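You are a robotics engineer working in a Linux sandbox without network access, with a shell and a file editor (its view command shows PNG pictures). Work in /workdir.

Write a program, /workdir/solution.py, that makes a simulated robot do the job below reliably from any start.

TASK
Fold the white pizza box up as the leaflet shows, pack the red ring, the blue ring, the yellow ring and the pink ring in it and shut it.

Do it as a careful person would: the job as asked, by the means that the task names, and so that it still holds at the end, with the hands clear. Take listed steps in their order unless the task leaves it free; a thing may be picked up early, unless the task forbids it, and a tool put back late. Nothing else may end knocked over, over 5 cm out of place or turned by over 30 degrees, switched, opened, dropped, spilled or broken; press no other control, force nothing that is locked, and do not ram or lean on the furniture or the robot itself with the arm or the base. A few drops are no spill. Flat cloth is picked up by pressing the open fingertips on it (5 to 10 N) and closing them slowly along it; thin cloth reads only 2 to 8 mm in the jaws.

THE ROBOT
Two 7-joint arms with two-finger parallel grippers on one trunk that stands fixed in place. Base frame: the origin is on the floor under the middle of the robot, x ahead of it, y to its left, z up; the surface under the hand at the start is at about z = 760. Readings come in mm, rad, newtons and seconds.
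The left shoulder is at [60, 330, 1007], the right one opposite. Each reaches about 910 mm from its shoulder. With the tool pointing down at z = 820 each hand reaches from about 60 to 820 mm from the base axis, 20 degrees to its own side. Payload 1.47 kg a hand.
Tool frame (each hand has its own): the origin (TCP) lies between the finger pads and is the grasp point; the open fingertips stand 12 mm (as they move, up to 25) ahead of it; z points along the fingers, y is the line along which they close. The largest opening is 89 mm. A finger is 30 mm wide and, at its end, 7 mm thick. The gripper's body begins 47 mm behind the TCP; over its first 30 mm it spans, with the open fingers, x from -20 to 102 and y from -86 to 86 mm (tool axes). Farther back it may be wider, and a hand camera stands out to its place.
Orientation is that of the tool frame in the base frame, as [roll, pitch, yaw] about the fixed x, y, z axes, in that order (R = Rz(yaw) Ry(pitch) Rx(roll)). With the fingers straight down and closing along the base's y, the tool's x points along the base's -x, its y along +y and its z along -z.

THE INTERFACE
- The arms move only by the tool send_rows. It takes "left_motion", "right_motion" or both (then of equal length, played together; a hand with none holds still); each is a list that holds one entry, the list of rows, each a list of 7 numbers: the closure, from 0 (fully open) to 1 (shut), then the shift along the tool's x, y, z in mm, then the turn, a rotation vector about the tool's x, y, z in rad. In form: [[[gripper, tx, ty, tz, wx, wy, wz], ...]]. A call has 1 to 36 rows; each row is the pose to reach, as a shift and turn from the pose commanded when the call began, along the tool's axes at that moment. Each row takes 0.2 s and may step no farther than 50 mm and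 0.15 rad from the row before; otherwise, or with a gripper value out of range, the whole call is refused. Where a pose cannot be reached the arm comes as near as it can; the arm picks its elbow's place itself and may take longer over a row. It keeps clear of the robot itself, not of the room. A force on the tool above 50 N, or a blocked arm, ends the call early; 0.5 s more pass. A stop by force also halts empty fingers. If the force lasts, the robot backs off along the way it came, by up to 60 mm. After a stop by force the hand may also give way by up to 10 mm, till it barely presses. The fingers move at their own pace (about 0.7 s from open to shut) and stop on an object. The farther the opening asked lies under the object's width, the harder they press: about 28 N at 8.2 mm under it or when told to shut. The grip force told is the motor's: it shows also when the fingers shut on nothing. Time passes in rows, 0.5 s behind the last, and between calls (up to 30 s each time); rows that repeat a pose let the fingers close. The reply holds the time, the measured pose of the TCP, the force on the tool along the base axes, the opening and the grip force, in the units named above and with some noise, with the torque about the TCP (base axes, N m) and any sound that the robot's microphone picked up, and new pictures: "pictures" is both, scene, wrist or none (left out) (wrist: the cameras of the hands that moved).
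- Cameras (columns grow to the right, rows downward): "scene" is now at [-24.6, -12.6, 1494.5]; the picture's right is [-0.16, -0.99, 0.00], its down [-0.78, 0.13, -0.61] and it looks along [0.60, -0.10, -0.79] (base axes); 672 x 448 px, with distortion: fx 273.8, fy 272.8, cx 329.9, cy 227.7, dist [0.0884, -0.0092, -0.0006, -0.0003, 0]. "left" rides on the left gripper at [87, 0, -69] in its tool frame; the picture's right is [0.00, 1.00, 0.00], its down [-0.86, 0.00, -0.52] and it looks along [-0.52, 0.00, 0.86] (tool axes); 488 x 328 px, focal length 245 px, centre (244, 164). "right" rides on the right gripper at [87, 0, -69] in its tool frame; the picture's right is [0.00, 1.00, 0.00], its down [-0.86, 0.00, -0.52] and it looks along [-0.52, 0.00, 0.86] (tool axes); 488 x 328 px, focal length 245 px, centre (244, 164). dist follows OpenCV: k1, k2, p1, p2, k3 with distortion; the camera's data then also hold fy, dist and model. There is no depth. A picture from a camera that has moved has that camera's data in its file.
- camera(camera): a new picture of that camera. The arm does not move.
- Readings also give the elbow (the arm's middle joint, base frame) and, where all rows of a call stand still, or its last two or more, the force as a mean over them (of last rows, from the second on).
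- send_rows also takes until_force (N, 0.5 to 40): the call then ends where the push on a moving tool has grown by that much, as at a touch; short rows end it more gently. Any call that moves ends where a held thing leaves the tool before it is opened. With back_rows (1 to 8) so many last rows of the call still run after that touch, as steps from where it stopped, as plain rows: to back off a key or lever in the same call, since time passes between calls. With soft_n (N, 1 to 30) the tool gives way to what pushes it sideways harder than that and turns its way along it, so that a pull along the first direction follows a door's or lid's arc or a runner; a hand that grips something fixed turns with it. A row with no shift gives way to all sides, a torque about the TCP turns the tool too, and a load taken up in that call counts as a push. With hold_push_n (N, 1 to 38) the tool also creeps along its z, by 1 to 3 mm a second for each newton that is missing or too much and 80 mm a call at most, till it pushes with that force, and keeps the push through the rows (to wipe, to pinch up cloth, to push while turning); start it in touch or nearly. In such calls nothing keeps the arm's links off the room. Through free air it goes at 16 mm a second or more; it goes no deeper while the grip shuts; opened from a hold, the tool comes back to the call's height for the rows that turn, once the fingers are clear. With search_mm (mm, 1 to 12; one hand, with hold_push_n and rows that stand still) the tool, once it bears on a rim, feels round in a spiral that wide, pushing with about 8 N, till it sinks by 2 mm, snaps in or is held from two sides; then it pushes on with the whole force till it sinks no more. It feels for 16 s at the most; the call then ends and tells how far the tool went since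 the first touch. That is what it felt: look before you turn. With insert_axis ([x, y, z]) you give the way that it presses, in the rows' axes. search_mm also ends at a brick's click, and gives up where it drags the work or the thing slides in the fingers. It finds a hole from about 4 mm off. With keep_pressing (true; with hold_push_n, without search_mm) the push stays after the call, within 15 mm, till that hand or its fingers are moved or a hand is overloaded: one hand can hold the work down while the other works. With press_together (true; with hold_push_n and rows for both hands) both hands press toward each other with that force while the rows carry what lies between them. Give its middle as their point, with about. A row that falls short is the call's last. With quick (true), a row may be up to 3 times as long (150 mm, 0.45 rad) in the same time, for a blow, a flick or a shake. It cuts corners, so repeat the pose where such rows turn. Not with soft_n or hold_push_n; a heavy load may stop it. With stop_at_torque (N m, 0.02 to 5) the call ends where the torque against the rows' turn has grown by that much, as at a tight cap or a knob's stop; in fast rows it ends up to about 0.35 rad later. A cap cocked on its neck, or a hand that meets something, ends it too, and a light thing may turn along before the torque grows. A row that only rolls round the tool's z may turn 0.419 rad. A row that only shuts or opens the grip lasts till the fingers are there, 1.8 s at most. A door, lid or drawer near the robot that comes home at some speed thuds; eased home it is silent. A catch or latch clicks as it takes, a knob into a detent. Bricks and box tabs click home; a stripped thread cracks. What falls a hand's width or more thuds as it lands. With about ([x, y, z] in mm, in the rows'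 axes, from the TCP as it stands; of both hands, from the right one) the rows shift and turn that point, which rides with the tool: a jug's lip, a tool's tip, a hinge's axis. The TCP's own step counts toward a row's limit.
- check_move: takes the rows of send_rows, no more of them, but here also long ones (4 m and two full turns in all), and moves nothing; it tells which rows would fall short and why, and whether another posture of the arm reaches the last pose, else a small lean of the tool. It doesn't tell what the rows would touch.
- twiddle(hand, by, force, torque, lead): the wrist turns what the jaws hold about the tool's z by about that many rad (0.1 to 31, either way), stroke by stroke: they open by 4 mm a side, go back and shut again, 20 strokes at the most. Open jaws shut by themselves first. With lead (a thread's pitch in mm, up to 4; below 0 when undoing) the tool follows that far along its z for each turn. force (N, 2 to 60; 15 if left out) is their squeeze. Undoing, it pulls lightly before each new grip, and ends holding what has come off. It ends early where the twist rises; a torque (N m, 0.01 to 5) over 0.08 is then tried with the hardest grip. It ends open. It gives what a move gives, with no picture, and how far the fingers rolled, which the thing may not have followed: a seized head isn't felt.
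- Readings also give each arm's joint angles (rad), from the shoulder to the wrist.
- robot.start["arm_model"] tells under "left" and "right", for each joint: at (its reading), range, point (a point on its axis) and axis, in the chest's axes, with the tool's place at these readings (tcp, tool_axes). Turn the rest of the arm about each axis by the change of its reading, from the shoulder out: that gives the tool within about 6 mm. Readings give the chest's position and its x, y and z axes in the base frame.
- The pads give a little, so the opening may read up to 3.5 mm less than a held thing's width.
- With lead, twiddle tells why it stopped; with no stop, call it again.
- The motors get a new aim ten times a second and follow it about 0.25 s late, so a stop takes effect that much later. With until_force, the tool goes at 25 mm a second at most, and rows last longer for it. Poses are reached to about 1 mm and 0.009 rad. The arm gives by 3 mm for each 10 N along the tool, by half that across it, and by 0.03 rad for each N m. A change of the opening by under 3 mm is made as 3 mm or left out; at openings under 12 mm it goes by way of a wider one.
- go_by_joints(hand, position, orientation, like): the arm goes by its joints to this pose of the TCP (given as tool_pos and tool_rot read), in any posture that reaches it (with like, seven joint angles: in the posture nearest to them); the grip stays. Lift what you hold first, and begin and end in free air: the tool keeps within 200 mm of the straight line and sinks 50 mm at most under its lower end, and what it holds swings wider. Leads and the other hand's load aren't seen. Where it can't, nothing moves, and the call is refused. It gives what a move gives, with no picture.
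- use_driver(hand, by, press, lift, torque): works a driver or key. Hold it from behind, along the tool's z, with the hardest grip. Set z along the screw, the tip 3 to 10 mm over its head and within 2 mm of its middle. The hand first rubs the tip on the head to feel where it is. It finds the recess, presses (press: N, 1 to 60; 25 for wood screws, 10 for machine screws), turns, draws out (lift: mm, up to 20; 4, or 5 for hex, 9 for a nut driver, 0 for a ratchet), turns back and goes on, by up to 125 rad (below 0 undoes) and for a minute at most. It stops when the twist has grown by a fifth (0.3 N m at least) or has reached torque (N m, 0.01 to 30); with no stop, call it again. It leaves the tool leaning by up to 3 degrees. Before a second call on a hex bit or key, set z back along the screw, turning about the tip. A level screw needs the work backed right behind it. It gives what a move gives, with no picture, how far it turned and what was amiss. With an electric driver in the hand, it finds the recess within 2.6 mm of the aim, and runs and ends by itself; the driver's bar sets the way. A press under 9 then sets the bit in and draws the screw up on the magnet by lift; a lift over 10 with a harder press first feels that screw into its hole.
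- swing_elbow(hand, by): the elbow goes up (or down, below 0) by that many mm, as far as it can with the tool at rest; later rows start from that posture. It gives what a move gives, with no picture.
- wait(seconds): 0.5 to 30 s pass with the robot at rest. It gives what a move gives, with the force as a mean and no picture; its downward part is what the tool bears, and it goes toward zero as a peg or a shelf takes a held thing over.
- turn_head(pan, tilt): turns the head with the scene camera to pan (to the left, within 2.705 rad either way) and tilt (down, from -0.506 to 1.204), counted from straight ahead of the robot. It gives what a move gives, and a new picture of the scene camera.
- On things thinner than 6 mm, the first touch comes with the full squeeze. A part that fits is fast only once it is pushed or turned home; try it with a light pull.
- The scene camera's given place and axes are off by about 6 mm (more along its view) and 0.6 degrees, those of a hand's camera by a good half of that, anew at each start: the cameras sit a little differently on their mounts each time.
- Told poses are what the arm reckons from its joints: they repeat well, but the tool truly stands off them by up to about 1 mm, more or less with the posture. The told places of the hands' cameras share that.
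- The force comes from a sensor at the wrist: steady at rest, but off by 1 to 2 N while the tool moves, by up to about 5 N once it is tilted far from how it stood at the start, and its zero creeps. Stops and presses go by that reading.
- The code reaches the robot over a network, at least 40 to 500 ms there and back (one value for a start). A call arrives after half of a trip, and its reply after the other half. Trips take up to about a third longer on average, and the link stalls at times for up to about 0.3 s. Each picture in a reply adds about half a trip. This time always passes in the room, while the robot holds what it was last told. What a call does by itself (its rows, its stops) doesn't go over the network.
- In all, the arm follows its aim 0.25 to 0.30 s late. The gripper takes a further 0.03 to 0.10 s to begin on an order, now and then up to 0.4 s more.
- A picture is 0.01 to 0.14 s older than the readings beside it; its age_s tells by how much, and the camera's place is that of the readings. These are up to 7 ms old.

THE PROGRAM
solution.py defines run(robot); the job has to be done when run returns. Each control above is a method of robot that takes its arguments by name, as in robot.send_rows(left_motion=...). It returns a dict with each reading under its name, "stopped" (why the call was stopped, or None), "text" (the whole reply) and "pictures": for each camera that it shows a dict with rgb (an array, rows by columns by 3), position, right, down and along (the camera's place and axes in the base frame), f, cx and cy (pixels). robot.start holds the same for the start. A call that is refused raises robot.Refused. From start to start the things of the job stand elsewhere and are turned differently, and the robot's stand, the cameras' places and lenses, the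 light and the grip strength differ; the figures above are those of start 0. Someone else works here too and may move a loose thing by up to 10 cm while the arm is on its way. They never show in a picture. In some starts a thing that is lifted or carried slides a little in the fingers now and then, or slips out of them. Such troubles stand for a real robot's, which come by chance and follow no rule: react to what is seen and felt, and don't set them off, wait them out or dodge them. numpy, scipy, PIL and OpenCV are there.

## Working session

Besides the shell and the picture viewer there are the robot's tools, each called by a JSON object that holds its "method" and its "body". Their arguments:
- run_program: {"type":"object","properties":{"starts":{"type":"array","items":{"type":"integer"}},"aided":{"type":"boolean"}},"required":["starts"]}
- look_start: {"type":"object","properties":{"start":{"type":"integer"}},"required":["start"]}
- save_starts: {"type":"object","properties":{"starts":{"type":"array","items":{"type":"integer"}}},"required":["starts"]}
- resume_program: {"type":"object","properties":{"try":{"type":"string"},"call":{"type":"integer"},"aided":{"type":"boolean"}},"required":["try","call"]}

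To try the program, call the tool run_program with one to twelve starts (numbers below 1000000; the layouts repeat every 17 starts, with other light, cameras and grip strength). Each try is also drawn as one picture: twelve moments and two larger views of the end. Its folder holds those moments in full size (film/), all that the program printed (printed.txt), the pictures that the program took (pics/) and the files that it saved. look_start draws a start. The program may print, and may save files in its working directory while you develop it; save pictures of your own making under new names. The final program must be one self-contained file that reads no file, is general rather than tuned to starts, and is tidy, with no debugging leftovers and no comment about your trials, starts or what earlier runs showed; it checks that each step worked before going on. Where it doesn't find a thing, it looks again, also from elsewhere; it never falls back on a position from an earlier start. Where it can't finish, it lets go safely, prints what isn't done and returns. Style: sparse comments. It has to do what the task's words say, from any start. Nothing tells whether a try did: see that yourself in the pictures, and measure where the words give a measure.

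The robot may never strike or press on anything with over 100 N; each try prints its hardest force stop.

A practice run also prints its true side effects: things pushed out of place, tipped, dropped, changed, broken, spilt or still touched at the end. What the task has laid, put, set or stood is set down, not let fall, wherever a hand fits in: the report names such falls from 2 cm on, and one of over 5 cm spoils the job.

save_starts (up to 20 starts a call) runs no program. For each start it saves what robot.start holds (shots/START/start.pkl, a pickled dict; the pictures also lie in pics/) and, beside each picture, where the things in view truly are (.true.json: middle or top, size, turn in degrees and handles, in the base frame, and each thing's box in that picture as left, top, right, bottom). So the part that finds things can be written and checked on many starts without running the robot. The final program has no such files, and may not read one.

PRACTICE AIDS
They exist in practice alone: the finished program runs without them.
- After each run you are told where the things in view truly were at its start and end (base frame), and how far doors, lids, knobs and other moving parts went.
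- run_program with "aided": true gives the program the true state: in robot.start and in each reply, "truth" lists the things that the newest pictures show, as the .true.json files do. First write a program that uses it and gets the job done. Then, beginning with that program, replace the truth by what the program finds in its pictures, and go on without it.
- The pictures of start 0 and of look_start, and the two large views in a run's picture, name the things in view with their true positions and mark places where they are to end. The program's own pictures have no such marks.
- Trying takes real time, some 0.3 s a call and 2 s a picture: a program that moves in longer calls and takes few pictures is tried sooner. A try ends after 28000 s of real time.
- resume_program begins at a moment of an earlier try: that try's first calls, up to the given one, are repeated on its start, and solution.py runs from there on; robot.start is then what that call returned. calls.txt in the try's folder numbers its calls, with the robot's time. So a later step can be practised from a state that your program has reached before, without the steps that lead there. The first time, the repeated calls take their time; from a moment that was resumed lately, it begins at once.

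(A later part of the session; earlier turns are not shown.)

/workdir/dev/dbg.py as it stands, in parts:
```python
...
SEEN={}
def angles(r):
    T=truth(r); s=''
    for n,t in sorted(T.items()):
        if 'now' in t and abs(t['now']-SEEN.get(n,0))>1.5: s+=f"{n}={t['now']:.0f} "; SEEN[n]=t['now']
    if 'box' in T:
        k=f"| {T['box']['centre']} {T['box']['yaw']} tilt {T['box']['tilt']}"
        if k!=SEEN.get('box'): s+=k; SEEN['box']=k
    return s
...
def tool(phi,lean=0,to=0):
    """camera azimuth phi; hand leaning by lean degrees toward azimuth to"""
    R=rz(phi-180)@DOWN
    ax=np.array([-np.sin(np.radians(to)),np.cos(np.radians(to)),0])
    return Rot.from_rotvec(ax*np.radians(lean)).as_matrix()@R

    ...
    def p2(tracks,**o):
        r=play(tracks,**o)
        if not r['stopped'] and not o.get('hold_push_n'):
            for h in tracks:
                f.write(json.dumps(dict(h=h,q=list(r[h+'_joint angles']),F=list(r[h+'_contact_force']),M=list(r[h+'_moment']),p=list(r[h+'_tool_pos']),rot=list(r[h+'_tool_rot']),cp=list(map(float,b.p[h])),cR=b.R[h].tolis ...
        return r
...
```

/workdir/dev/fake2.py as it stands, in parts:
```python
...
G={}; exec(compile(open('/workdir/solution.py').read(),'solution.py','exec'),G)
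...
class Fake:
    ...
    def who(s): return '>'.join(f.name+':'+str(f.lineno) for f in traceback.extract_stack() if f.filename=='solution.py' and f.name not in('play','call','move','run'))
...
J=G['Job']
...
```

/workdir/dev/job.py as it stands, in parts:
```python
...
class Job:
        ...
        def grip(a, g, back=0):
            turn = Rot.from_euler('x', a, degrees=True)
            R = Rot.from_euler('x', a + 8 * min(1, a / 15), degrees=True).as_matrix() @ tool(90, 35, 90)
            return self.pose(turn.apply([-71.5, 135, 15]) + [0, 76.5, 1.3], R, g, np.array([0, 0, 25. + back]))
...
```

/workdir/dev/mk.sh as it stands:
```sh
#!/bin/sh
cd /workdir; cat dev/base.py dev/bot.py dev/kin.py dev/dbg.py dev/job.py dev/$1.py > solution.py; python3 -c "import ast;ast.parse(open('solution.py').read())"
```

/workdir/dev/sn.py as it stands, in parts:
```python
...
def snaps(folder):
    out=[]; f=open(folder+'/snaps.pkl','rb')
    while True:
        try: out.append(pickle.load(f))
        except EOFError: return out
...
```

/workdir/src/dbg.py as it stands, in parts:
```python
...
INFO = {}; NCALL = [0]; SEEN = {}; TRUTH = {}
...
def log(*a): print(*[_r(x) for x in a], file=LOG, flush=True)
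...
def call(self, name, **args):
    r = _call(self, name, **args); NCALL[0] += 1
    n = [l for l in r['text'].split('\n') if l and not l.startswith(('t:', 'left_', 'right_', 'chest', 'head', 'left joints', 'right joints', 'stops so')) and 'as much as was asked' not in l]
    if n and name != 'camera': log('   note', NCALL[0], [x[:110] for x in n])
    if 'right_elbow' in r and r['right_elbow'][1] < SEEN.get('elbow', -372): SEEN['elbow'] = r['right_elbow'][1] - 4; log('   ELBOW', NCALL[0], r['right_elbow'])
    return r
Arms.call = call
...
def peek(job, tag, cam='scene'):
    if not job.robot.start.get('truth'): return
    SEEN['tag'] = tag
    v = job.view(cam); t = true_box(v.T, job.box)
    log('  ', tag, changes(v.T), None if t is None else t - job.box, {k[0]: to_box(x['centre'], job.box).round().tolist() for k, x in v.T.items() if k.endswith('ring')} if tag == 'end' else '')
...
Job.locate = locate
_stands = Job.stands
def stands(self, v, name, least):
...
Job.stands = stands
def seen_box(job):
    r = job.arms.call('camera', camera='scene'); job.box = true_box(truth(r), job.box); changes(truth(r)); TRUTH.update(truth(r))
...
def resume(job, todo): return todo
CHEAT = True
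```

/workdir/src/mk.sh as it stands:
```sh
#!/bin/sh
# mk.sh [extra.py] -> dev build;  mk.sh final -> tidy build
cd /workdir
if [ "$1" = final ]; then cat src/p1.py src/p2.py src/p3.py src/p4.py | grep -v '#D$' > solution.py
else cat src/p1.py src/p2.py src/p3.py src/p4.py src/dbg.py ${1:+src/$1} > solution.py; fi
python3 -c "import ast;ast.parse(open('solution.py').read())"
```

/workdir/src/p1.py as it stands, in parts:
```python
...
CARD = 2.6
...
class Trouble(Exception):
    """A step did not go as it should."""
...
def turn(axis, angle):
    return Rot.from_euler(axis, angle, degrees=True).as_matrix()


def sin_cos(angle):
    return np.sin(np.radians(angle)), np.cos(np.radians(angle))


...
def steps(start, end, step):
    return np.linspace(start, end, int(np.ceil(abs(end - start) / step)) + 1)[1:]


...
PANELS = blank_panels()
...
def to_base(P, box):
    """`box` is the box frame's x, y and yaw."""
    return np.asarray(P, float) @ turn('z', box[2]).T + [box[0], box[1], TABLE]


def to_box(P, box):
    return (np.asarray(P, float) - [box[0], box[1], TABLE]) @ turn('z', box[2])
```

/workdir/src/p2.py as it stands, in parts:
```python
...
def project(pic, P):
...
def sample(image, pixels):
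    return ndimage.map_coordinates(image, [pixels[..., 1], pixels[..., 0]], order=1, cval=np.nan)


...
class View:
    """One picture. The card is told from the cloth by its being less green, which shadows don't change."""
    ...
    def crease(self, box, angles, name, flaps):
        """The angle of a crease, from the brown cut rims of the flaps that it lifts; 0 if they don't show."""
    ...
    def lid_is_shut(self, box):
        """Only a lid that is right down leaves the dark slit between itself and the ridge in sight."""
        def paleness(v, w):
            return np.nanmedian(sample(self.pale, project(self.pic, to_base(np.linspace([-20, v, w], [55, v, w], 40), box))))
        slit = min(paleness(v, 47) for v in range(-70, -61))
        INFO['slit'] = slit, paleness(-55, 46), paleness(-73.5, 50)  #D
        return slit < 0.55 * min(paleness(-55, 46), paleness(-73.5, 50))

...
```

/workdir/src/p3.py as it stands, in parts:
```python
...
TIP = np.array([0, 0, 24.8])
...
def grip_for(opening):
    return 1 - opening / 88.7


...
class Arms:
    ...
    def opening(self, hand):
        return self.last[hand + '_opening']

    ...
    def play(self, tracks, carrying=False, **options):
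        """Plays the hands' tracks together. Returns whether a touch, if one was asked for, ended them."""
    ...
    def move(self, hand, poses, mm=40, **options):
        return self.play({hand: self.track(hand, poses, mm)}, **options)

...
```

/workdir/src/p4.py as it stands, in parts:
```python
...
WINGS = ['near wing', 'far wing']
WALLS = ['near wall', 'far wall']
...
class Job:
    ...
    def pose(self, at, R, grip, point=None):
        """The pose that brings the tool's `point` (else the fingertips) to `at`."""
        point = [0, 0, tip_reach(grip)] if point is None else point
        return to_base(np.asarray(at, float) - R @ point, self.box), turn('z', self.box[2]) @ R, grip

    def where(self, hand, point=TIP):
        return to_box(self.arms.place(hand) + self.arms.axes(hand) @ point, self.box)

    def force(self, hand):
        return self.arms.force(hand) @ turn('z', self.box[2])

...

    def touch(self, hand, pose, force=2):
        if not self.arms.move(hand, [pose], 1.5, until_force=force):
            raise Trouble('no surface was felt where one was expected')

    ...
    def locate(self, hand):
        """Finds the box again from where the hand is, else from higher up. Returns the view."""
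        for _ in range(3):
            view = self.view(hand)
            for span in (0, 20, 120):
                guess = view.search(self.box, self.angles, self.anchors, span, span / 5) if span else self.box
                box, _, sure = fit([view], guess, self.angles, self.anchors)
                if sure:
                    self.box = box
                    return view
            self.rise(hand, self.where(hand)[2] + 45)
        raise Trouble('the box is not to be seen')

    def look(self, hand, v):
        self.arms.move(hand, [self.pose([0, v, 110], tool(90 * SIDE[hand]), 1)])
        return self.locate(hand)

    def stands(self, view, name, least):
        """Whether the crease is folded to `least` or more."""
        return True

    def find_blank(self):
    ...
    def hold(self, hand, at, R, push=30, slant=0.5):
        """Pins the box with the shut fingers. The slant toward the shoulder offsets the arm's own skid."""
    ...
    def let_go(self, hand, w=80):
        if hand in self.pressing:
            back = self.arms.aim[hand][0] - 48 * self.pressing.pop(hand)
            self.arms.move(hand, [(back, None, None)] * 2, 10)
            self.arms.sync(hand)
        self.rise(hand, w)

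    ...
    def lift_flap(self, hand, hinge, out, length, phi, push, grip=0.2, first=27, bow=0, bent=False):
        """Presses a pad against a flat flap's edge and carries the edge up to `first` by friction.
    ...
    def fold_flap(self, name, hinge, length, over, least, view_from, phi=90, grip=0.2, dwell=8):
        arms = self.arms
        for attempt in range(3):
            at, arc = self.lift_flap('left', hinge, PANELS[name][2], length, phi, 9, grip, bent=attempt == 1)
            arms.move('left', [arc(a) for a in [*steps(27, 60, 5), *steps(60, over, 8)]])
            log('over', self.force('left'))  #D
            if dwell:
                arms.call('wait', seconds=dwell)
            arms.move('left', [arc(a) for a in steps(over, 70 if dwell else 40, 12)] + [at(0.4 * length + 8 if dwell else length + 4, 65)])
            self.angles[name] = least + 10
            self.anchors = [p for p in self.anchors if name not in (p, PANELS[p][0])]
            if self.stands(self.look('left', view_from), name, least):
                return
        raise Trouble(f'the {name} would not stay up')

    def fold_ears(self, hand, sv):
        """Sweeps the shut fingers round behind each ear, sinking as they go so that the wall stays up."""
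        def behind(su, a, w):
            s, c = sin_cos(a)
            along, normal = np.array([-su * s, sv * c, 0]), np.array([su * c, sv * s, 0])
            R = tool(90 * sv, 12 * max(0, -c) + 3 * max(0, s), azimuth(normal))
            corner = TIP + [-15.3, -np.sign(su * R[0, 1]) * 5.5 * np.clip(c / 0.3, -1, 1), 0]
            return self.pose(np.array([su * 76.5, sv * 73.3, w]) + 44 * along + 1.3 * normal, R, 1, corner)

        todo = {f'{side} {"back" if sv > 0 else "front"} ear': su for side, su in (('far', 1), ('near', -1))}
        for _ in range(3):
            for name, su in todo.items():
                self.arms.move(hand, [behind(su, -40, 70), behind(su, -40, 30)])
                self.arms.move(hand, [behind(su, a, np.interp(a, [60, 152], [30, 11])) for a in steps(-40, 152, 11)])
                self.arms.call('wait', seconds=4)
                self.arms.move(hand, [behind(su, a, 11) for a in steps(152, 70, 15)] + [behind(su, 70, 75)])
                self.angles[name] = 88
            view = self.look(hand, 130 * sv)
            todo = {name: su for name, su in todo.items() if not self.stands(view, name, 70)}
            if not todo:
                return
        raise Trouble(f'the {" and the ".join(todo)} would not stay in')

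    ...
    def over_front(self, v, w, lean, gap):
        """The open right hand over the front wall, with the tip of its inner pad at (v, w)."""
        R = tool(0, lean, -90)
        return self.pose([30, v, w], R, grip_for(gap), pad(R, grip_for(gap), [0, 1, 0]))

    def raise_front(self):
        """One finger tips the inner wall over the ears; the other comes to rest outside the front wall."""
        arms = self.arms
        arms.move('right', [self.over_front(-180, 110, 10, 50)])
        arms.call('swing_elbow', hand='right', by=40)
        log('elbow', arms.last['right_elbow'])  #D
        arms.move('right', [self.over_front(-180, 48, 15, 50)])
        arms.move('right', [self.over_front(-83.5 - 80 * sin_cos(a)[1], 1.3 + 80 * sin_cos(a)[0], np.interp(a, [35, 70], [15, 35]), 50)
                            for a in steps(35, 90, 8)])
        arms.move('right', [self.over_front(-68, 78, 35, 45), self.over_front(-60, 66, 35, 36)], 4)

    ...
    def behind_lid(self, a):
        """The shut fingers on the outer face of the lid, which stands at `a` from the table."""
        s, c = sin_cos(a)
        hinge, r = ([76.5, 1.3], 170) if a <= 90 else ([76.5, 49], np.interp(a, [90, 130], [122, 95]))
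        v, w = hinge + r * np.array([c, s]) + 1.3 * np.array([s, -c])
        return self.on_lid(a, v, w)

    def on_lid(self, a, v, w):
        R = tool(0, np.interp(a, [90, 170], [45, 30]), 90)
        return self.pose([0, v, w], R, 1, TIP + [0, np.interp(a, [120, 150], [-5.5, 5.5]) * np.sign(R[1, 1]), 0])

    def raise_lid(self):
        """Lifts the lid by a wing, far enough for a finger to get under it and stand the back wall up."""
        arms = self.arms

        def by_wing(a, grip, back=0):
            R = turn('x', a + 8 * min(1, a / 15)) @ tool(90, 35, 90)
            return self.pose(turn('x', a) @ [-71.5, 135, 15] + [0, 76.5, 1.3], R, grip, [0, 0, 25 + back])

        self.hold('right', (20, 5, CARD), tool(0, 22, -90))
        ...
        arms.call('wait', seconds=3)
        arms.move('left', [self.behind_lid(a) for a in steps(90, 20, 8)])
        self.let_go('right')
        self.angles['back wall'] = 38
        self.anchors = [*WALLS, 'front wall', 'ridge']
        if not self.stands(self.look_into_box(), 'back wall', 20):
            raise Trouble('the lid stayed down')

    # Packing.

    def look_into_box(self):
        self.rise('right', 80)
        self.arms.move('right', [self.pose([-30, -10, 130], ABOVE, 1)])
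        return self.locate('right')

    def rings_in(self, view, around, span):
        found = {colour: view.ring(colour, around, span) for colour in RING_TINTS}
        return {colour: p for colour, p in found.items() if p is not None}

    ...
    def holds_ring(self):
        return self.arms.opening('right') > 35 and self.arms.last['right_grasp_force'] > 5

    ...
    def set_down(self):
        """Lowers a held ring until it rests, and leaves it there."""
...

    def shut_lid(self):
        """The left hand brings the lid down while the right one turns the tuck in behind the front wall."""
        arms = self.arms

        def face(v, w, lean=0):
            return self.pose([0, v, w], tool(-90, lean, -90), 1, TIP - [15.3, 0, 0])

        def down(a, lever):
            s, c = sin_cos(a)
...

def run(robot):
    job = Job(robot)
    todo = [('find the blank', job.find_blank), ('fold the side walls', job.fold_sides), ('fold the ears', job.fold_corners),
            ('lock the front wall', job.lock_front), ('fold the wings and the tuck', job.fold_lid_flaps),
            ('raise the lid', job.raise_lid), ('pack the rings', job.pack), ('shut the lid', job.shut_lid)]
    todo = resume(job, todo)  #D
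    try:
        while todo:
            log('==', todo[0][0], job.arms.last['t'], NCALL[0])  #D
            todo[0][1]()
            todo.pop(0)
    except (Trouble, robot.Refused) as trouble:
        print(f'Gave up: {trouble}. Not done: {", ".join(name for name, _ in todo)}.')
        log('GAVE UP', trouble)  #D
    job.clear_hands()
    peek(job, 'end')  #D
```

View /workdir/dev/v.png

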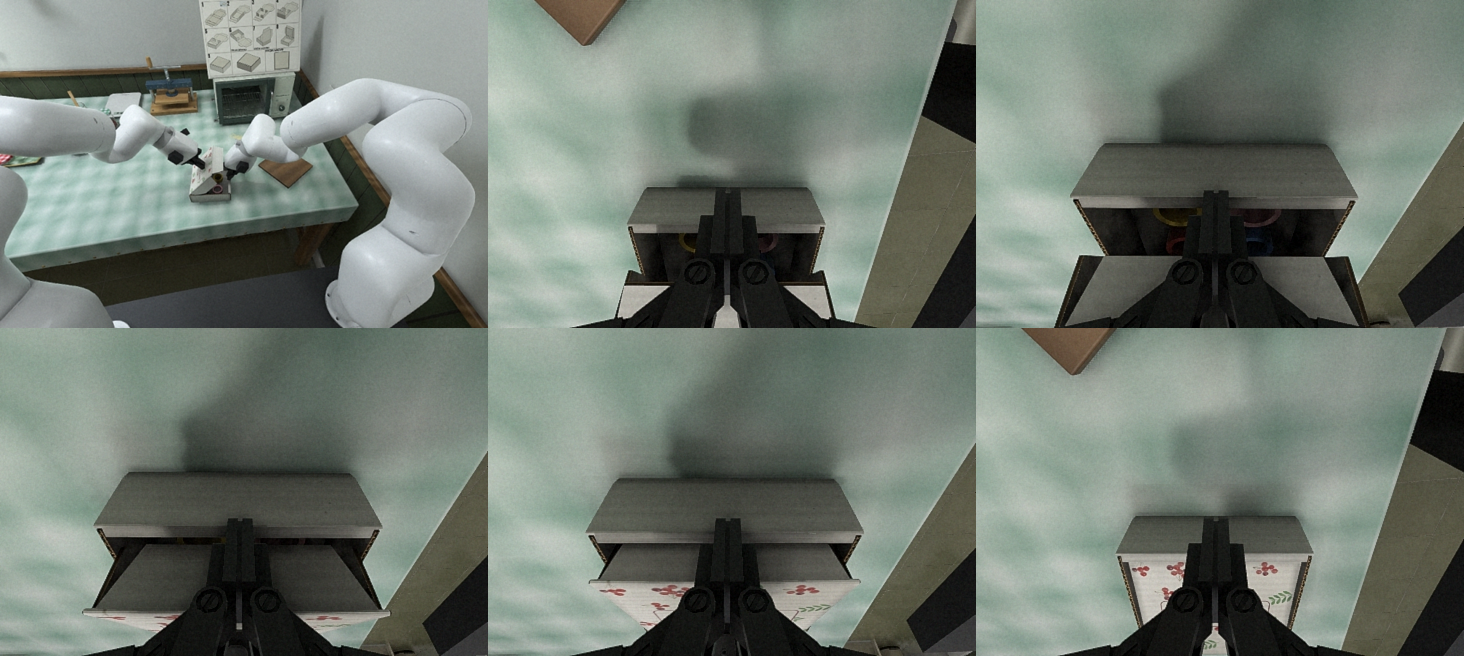

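```bash
cd /workdir && python3 - <<'EOF'
s=open('src/p2.py').read()
s=s.replace("return np.nanmedian(sample(self.pale, project(self.pic, to_base(np.linspace([-20, v, w], [55, v, w], 40), box))))",
"line = to_base(np.linspace([-20, v, w], [55, v, w], 40), box)\n            return np.median(np.nan_to_num(sample(self.pale, project(self.pic, line))))")
open('src/p2.py','w').write(s)
s=open('src/p4.py').read()
def rep(a,b):
    global s
    assert s.count(a)==1,(a,s.count(a))
    s=s.replace(a,b)
rep('''    def stands(self, view, name, least):
        """Whether the crease is folded to `least` or more."""
        return True
''','''    def measure(self, view, name, flaps=None):
        self.angles[name] = view.crease(self.box, self.angles, name, flaps or [name])
        log('   angle', name, self.angles[name], INFO['line'], view.T.get(name, {}).get('now'))  #D
        return self.angles[name]
''')
rep('''        for attempt in range(3):
            at, arc = self.lift_flap('left', hinge, PANELS[name][2], length, phi, 9, grip, bent=attempt == 1)
''','''        for _ in range(3):
            at, arc = self.lift_flap('left', hinge, PANELS[name][2], length, phi, 9, grip, bent=self.angles.get(name, 0) > 15)
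''')
rep("if self.stands(self.look('left', view_from), name, least):","if self.measure(self.look('left', view_from), name) >= least:")
rep('''            todo = {name: su for name, su in todo.items() if not self.stands(view, name, 70)}
''','''            if min(self.measure(view, wall) for wall in WALLS) < 70:
                raise Trouble('a side wall came down again')
            todo = {name: su for name, su in todo.items() if self.measure(view, name) < 70}
''')
rep('''        arms.move('right', [self.over_front(-180, 110, 10, 50)])
        arms.call('swing_elbow', hand='right', by=40)
        log('elbow', arms.last['right_elbow'])  #D
        arms.move('right', [self.over_front(-180, 48, 15, 50)])
''','''        arms.move('right', [self.over_front(-180, 110, 5, 50), self.over_front(-180, 48, 10, 50)])
''')
rep("np.interp(a, [35, 70], [15, 35]), 50)","np.interp(a, [35, 90], [10, 35]), 50)")
a=s.index("    def raise_lid(self):"); b=s.index("    # Packing.")
s=s[:a]+'''    def lift_by_wing(self):
        """Lifts the lid far enough for a finger to get under it. Returns whether the wing stayed in the grip."""
        arms, start = self.arms, self.angles.get('back wall', 0)

        def at(a, grip, back=0):
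            R = turn('x', a + 8 * min(1, a / 15)) @ tool(90, 35, 90)
            return self.pose(turn('x', a) @ [-71.5, 135, 15] + [0, 76.5, 1.3], R, grip, [0, 0, 25 + back])

        arms.move('left', [self.pose([-71.5, 250, 90 + 2 * start], tool(90, 35, 90), 0.6), at(start, 0.6, 35), at(start, 0.6)])
        arms.move('left', [at(start, 1)] * 4)
        arms.move('left', [at(a, 1) for a in steps(start, 52, 5)])
        held = arms.opening('left') > 1.5
        log('raised', arms.opening('left'), self.force('left'))  #D
        arms.call('wait', seconds=2)
        arms.move('left', [at(a, 1) for a in steps(52, 27, 6)])
        arms.move('left', [at(27, 0.6)] * 3 + [at(27, 0.6, 50)])
        return held

    def get_behind_lid(self):
        R = tool(0, 45, 90)
        self.arms.move('left', [self.pose([-40, 300, 150], tool(45, 30, 90), 1), self.pose([0, 310, 70], R, 1),
                                self.pose([0, 290, 25], R, 1), self.behind_lid(7)])

    def raise_lid(self):
        arms = self.arms
        self.anchors = [*WALLS, 'front wall', 'ridge']
        for _ in range(3):
            self.hold('right', (20, 5, CARD), tool(0, 22, -90))
            if self.lift_by_wing():
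                self.get_behind_lid()
                arms.move('left', [self.behind_lid(a) for a in steps(7, 90, 5)])
                arms.call('wait', seconds=3)
                arms.move('left', [self.behind_lid(a) for a in steps(90, 20, 8)])
                self.angles['back wall'] = 38
            self.let_go('right')
            if self.measure(self.look_into_box(), 'back wall', WINGS) >= 20:
                return
            self.back_away('left')
        raise Trouble('the lid stayed down')

'''+s[b:]
rep('''    def touch(self, hand''','''    def back_away(self, hand):
        p, R, _ = self.arms.aim[hand]
        self.arms.move(hand, [(p - 80 * R[:, 2], None, None)], 20)

    def touch(self, hand''')
a=s.index("    def shut_lid(self):"); b=s.index("def run(robot):")
s=s[:a]+'''    def over_lid(self, a, lever):
        """The shut fingers on the closing lid, `lever` in front of the back wall."""
        s, c = sin_cos(a)
        return self.on_lid(a, 76.5 - lever + 1.3 * s, 49 - lever * s / c - 1.3 * c)

    def lower_lid(self):
        """The left hand brings the lid down while the right one turns the tuck in behind the front wall."""
        arms = self.arms

        def face(v, w, lean=0):
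            return self.pose([0, v, w], tool(-90, lean, -90), 1, TIP - [15.3, 0, 0])

        self.hold('right', (0, -70, 50), tool(0, 24, -90), push=22, slant=0.3)
        arms.move('left', [self.behind_lid(a) for a in [*steps(20, 90, 6), *steps(90, 130, 4)]])
        self.let_go('right', 70)
        arms.move('right', [face(-115, 90)])
        arms.move('left', [self.over_lid(a, 61) for a in steps(130, 153, 3)])
        self.angles.update({'back wall': 90, 'lid': 60})
        before = self.box
        self.locate('right')
        lever = 61 + to_box([*self.box[:2], 0], before)[1]
        log('lever', lever, self.force('left'))  #D
        arms.move('left', [self.over_lid(153, lever)], 3)
        arms.move('right', [face(-92, 90), face(-82, 78), face(-74, 68), face(-66, 62, 5), face(-58, 58, 10)], 3)
        peek(self, 'pushed', 'right')  #D
        arms.move('left', [self.over_lid(a, lever) for a in steps(153, 167, 1.5)])
        log('167', self.force('left'), self.force('right'))  #D
        arms.play({'left': [self.over_lid(a, lever) for a in np.linspace(168, 173, 6)],
                   'right': [face(v, 58, 10) for v in np.linspace(-59, -65, 6)]})
        log('173', self.force('left'), self.force('right'))  #D
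        peek(self, '173', 'right')  #D
        arms.move('right', [face(-78, 60, 10)], 4)
        arms.move('left', [self.over_lid(a, lever) for a in steps(173, 185, 2)])
        log('185', self.force('left'), self.where('left'))  #D
        arms.move('right', [face(-115, 90)])

    def press_lid(self):
        self.arms.move('right', [self.pose([0, -160, 130], tool(0), 1)])
        self.arms.move('left', [self.on_lid(180, -30, w) for w in (130, 75)])
        self.touch('left', self.on_lid(180, -30, 38), 10)

    def shut_lid(self):
        arms = self.arms
        self.lower_lid()
        for attempt in range(3):
            arms.move('left', [(arms.aim['left'][0] + step, None, None) for step in ([0, 8, 5], [0, 20, 60])], 8)
            arms.move('left', [self.pose([0, 260, 160], tool(0, 20, 90), 1)])
            self.angles.update({'back wall': 88, 'lid': 93, 'tuck': 85})
            view = self.look_into_box()
            shut = view.lid_is_shut(self.box)
            log('shut', shut, np.array(INFO['slit']))  #D
            if shut and min(self.measure(view, wall) for wall in WALLS) > 80:
                return
            if attempt < 2 and len(self.rings_in(view, self.box, 60)) > 2:
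                self.get_behind_lid()
                self.lower_lid()
            elif attempt < 2:
                self.press_lid()
        raise Trouble('the lid would not stay shut with its flaps inside')

    def clear_hands(self):
        arms = self.arms
        if self.holds_ring():
            self.set_down()
        for hand in ('right', 'left'):
            if arms.opening(hand) > 1.5:
                arms.move(hand, [(None, None, grip_for(min(88, arms.opening(hand) + 15)))] * 3)
            self.let_go(hand, 0)
            self.back_away(hand)


'''+s[b:]
rep('''    job.clear_hands()
''','''    try:
        job.clear_hands()
    except (Trouble, robot.Refused) as trouble:
        print(f'The hands could not be taken clear: {trouble}.')
''')
open('src/p4.py','w').write(s)
d=open('src/dbg.py').read()
a=d.index("_stands = Job.stands"); b=d.index("def seen_box")
d=d[:a]+d[b:]
d=d.replace("CHEAT = True","CHEAT = False")
d=d.replace("""    if 'right_elbow' in r and r['right_elbow'][1] < SEEN.get('elbow', -372): SEEN['elbow'] = r['right_elbow'][1] - 4; log('   ELBOW', NCALL[0], r['right_elbow'])
""","""    if 'right_elbow' in r:
        if r['right_elbow'][1] < -368: log('   ELBOW', NCALL[0], r['right_elbow'][1])
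        pickle.dump((NCALL[0], name, {k: v for k, v in r.items() if k.startswith(('left_', 'right_'))}), open('arms.pkl', 'ab'))
""")
d=d.replace("if n and name != 'camera':","n = [x for x in n if 'left the tool' not in x or args.get('left_motion') is None and self.aim['right'][2] == grip_for(31)]\n    if n and name != 'camera':")
open('src/dbg.py','w').write(d)
EOF
src/mk.sh; cat dev/fake2.py | head -70
```

```text
# offline dry run of src build: python3 dev/fake2.py x y yaw ...
import sys,pickle,os,traceback
import numpy as np
from scipy.spatial.transform import Rotation as Rot
os.chdir('/tmp')
G={}; exec(compile(open('/workdir/solution.py').read(),'solution.py','exec'),G)
ST=pickle.load(open('/workdir/shots/0/start.pkl','rb'))
class Fake:
    class Refused(Exception): pass
    def __init__(s,x,y,yaw):
        s.q={h:np.array(ST[h+'_joint angles']) for h in ('left','right')}
        s.p={};s.R={};s.g={'left':0,'right':0};s.t=0;s.box=np.array((x,y,yaw));s.n=0;s.told=0
        for h in s.q: s.p[h],s.R[h]=G['forward'](h,s.q[h])[:2]
        s.start=s.reply()
    def reply(s,stopped=None):
        r=dict(t=s.t,stopped=stopped,text='heard: click, click' if 'press_ridge' in s.who() and s.p['left'][2]<825 else '',pictures=ST['pictures'])
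        for h in s.q:
            o=88.7*(1-s.g[h]); o=41 if abs(o-31)<.1 else max(o,3)
            r.update({h+'_tool_pos':s.p[h].copy(),h+'_tool_rot':Rot.from_matrix(s.R[h]).as_euler('xyz'),h+'_contact_force':s.F(h),h+'_moment':np.zeros(3),h+'_opening':o,h+'_grasp_force':25*(o==41),h+'_joint angles':s.q[h].tolist()})
        return r
    def F(s,h):
        for f,_ in traceback.walk_stack(None):
            if f.f_code.co_name=='lift_flap' and 'out' in f.f_locals: return 8*np.array(f.f_locals['out'])+[0,0,3]
        return np.zeros(3)
    def who(s): return '>'.join(f.name+':'+str(f.lineno) for f in traceback.extract_stack() if f.filename=='solution.py' and f.name not in('play','call','move','run'))
    def send_rows(s,until_force=None,**k):
        s.n+=1; stopped=None; s.t+=0.7
        for h in s.q:
            if h+'_motion' not in k: continue
            rows=np.array(k[h+'_motion'][0]); assert 0<len(rows)<=36
            p0,R0=s.p[h],s.R[h]; worst=[9,9,0,0]; prev=np.zeros(7)
            for r in rows:
                assert np.linalg.norm(r[1:4]-prev[1:4])<=50 and 0<=r[0]<=1,(r,s.who())
                assert np.linalg.norm((Rot.from_rotvec(prev[4:]).inv()*Rot.from_rotvec(r[4:])).as_rotvec())<=0.15,s.who(); prev=r
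                p,R=p0+R0@r[1:4],R0@Rot.from_rotvec(r[4:]).as_matrix()
                s.p[h],s.R[h],s.g[h]=p,R,r[0]
                q=G['inverse'](h,p,R,s.q[h])
                if q is None: worst[2]+=1
                else:
                    s.q[h]=q; worst[0]=min(worst[0],q[3]); worst[1]=min(worst[1],np.minimum(q-G['JOINT_LOW'],G['JOINT_HIGH']-q).min()); worst[3]=min(worst[3],G['forward'](h,q)[2][3][1])
                floor=810 if 'shut_lid' in s.who() else 772 if 'pick' in s.who() else 761
                if until_force and p[2]+R[2,2]*G['tip_reach'](r[0])<floor: stopped='touch';break
            if (worst[2] or worst[0]<0.95 or worst[1]<0.3 or worst[3]<-370) and s.told<8: s.told+=1; print(s.n,h,s.who(),np.round(worst,2),np.round(s.q[h],2))
        s.t+=0.2*len(rows)
        return s.reply(stopped)
    def go_by_joints(s,hand,position,orientation,like):
        s.p[hand],s.R[hand],s.q[hand]=np.array(position),Rot.from_euler('xyz',orientation).as_matrix(),np.array(like); s.t+=4; return s.reply()
    def camera(s,camera): return s.reply()
    def wait(s,seconds): s.t+=seconds+.2; return s.reply()
J=G['Job']
J.locate=lambda s,h: None
J.stands=lambda *a: True
G['View'].search=lambda s,*a: f.box.copy()
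def fit(v,b,*a,**k): G['INFO'].update(hits=0,seen=0); return b,{},True
G['fit']=fit
RP={'red':[700,-300,788.],'blue':[400,-380,788.],'yellow':[340,-200,788.],'pink':[520,-150,788.]}
G['View'].ring=lambda s,c,a,sp: np.array([*a[:2],777.]) if sp==60 else np.array(RP[c])
J.look_into_box=(lambda o: lambda s: (o(s),s.view('right'))[1])(J.look_into_box)
a=[float(x) for x in sys.argv[1:]]
for i in range(0,len(a),3):
    print('==',a[i:i+3]); f=Fake(*a[i:i+3]); G['run'](f); print('time',round(f.t),'calls',f.n)
```

```bash
cd /workdir && python3 - <<'EOF'
s=open('src/p4.py').read()
s=s.replace("if shut and min(self.measure(view, wall) for wall in WALLS) > 80:","if shut and all(view.crease(self.box, self.angles, wall, [wall]) > 80 for wall in WALLS):")
open('src/p4.py','w').write(s)
s=open('dev/fake2.py').read()
s=s.replace("'press_ridge' in s.who() and s.p['left'][2]<825","'seat_tabs' in s.who() and s.n%7==0").replace("o=41 if abs(o-31)<.1 else max(o,3)","o=41 if abs(o-31)<.1 else max(o,9 if 'seat_tabs' in s.who() else 3)")
s=s.replace("J.stands=lambda *a: True","""import random
def crease(s,b,a,n,f): G['INFO']['line']=0.4; return 85 if random.random()>FAIL or 'wall' in n else 30
G['View'].crease=crease
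def shut(s,b): G['INFO']['slit']=(1,2,3); return random.random()>FAIL*2
G['View'].lid_is_shut=shut
FAIL=float(os.environ.get('FAIL',0))
J.look=(lambda o: lambda s,h,v: (o(s,h,v),s.view(h))[1])(J.look)""")
open('dev/fake2.py','w').write(s)
EOF
src/mk.sh; python3 dev/fake2.py 599 0 5 495 106 -5; FAIL=0.3 python3 dev/fake2.py 540 56 0 | tail -12
```

```text
== [599.0, 0.0, 5.0]
130 right pack:900>pick:855 [   1.3     0.36    0.   -407.16] [ 2.69 -0.79 -2.37  1.3  -0.55  1.26  0.33]
131 right pack:900>pick:855 [   1.34    0.36    0.   -406.47] [ 2.69 -0.86 -2.4   1.38 -0.6   1.13  0.36]
132 right pack:900>pick:864 [   1.38    0.36    0.   -407.13] [ 2.69 -0.87 -2.41  1.38 -0.61  1.11  0.37]
133 right pack:900>pick:865>touch:492 [   1.38    0.35    0.   -408.89] [ 2.7  -0.92 -2.43  1.4  -0.63  1.06  0.38]
134 right pack:900>pick:868 [   1.39    0.36    0.   -408.62] [ 2.7  -0.91 -2.43  1.39 -0.63  1.07  0.38]
135 right pack:902>carry:875 [   1.36    0.01    5.   -407.02] [ 3.04 -0.68 -2.4   1.61 -0.51  1.06  1.31]
136 right pack:904>set_down:883 [9 9 8 0] [ 3.04 -0.68 -2.4   1.61 -0.51  1.06  1.31]
137 right pack:904>set_down:885 [9 9 2 0] [ 3.04 -0.68 -2.4   1.61 -0.51  1.06  1.31]
time 511 calls 195
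== [495.0, 106.0, -5.0]
133 right pack:900>pick:855 [   1.45    0.59    0.   -439.16] [ 0.76 -0.52 -0.87  2.57 -0.48  0.98  0.24]
134 right pack:900>pick:855 [   2.62    0.5     0.   -429.33] [ 0.85 -0.34 -1.04  2.65 -0.45  0.72  0.19]
135 right pack:900>pick:864 [   2.65    0.5     0.   -413.95] [ 0.87 -0.3  -1.07  2.66 -0.43  0.68  0.18]
136 right pack:900>pick:865>touch:492 [   2.67    0.47    0.   -407.06] [ 1.01 -0.15 -1.21  2.69 -0.28  0.52  0.06]
137 right pack:900>pick:868 [   2.69    0.47    0.   -385.15] [ 0.98 -0.18 -1.17  2.69 -0.33  0.55  0.09]
138 right pack:902>carry:875 [   1.49    0.5     0.   -426.67] [ 1.23  0.76 -0.49  1.53  0.41  0.96  1.49]
143 right pack:900>pick:855 [   1.66    0.48    0.   -463.39] [ 1.14 -0.6  -0.68  2.68 -0.44  1.    0.79]
144 right pack:900>pick:855 [   2.73    0.39    0.   -447.43] [ 1.18 -0.42 -0.8   2.77 -0.46  0.73  0.78]
time 497 calls 188
== [540.0, 56.0, 0.0]
147 right pack:900>pick:855 [   1.57    0.57    0.   -373.17] [ 0.33 -0.37 -0.47  2.59 -0.21  0.9   0.02]
157 right pack:900>pick:855 [   1.8     0.46    0.   -392.07] [ 0.64 -0.48 -0.2   2.7  -0.12  0.92  0.53]
158 right pack:900>pick:855 [   2.75    0.37    0.   -380.5 ] [ 0.65 -0.32 -0.23  2.79 -0.11  0.67  0.52]
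162 right pack:902>carry:875 [   1.6     0.37    0.   -375.32] [ 0.76  0.64 -0.14  1.64  0.11  0.87  1.35]
time 578 calls 222
```

```bash
cd /workdir
src/mk.sh
```

```text
(no output)
```

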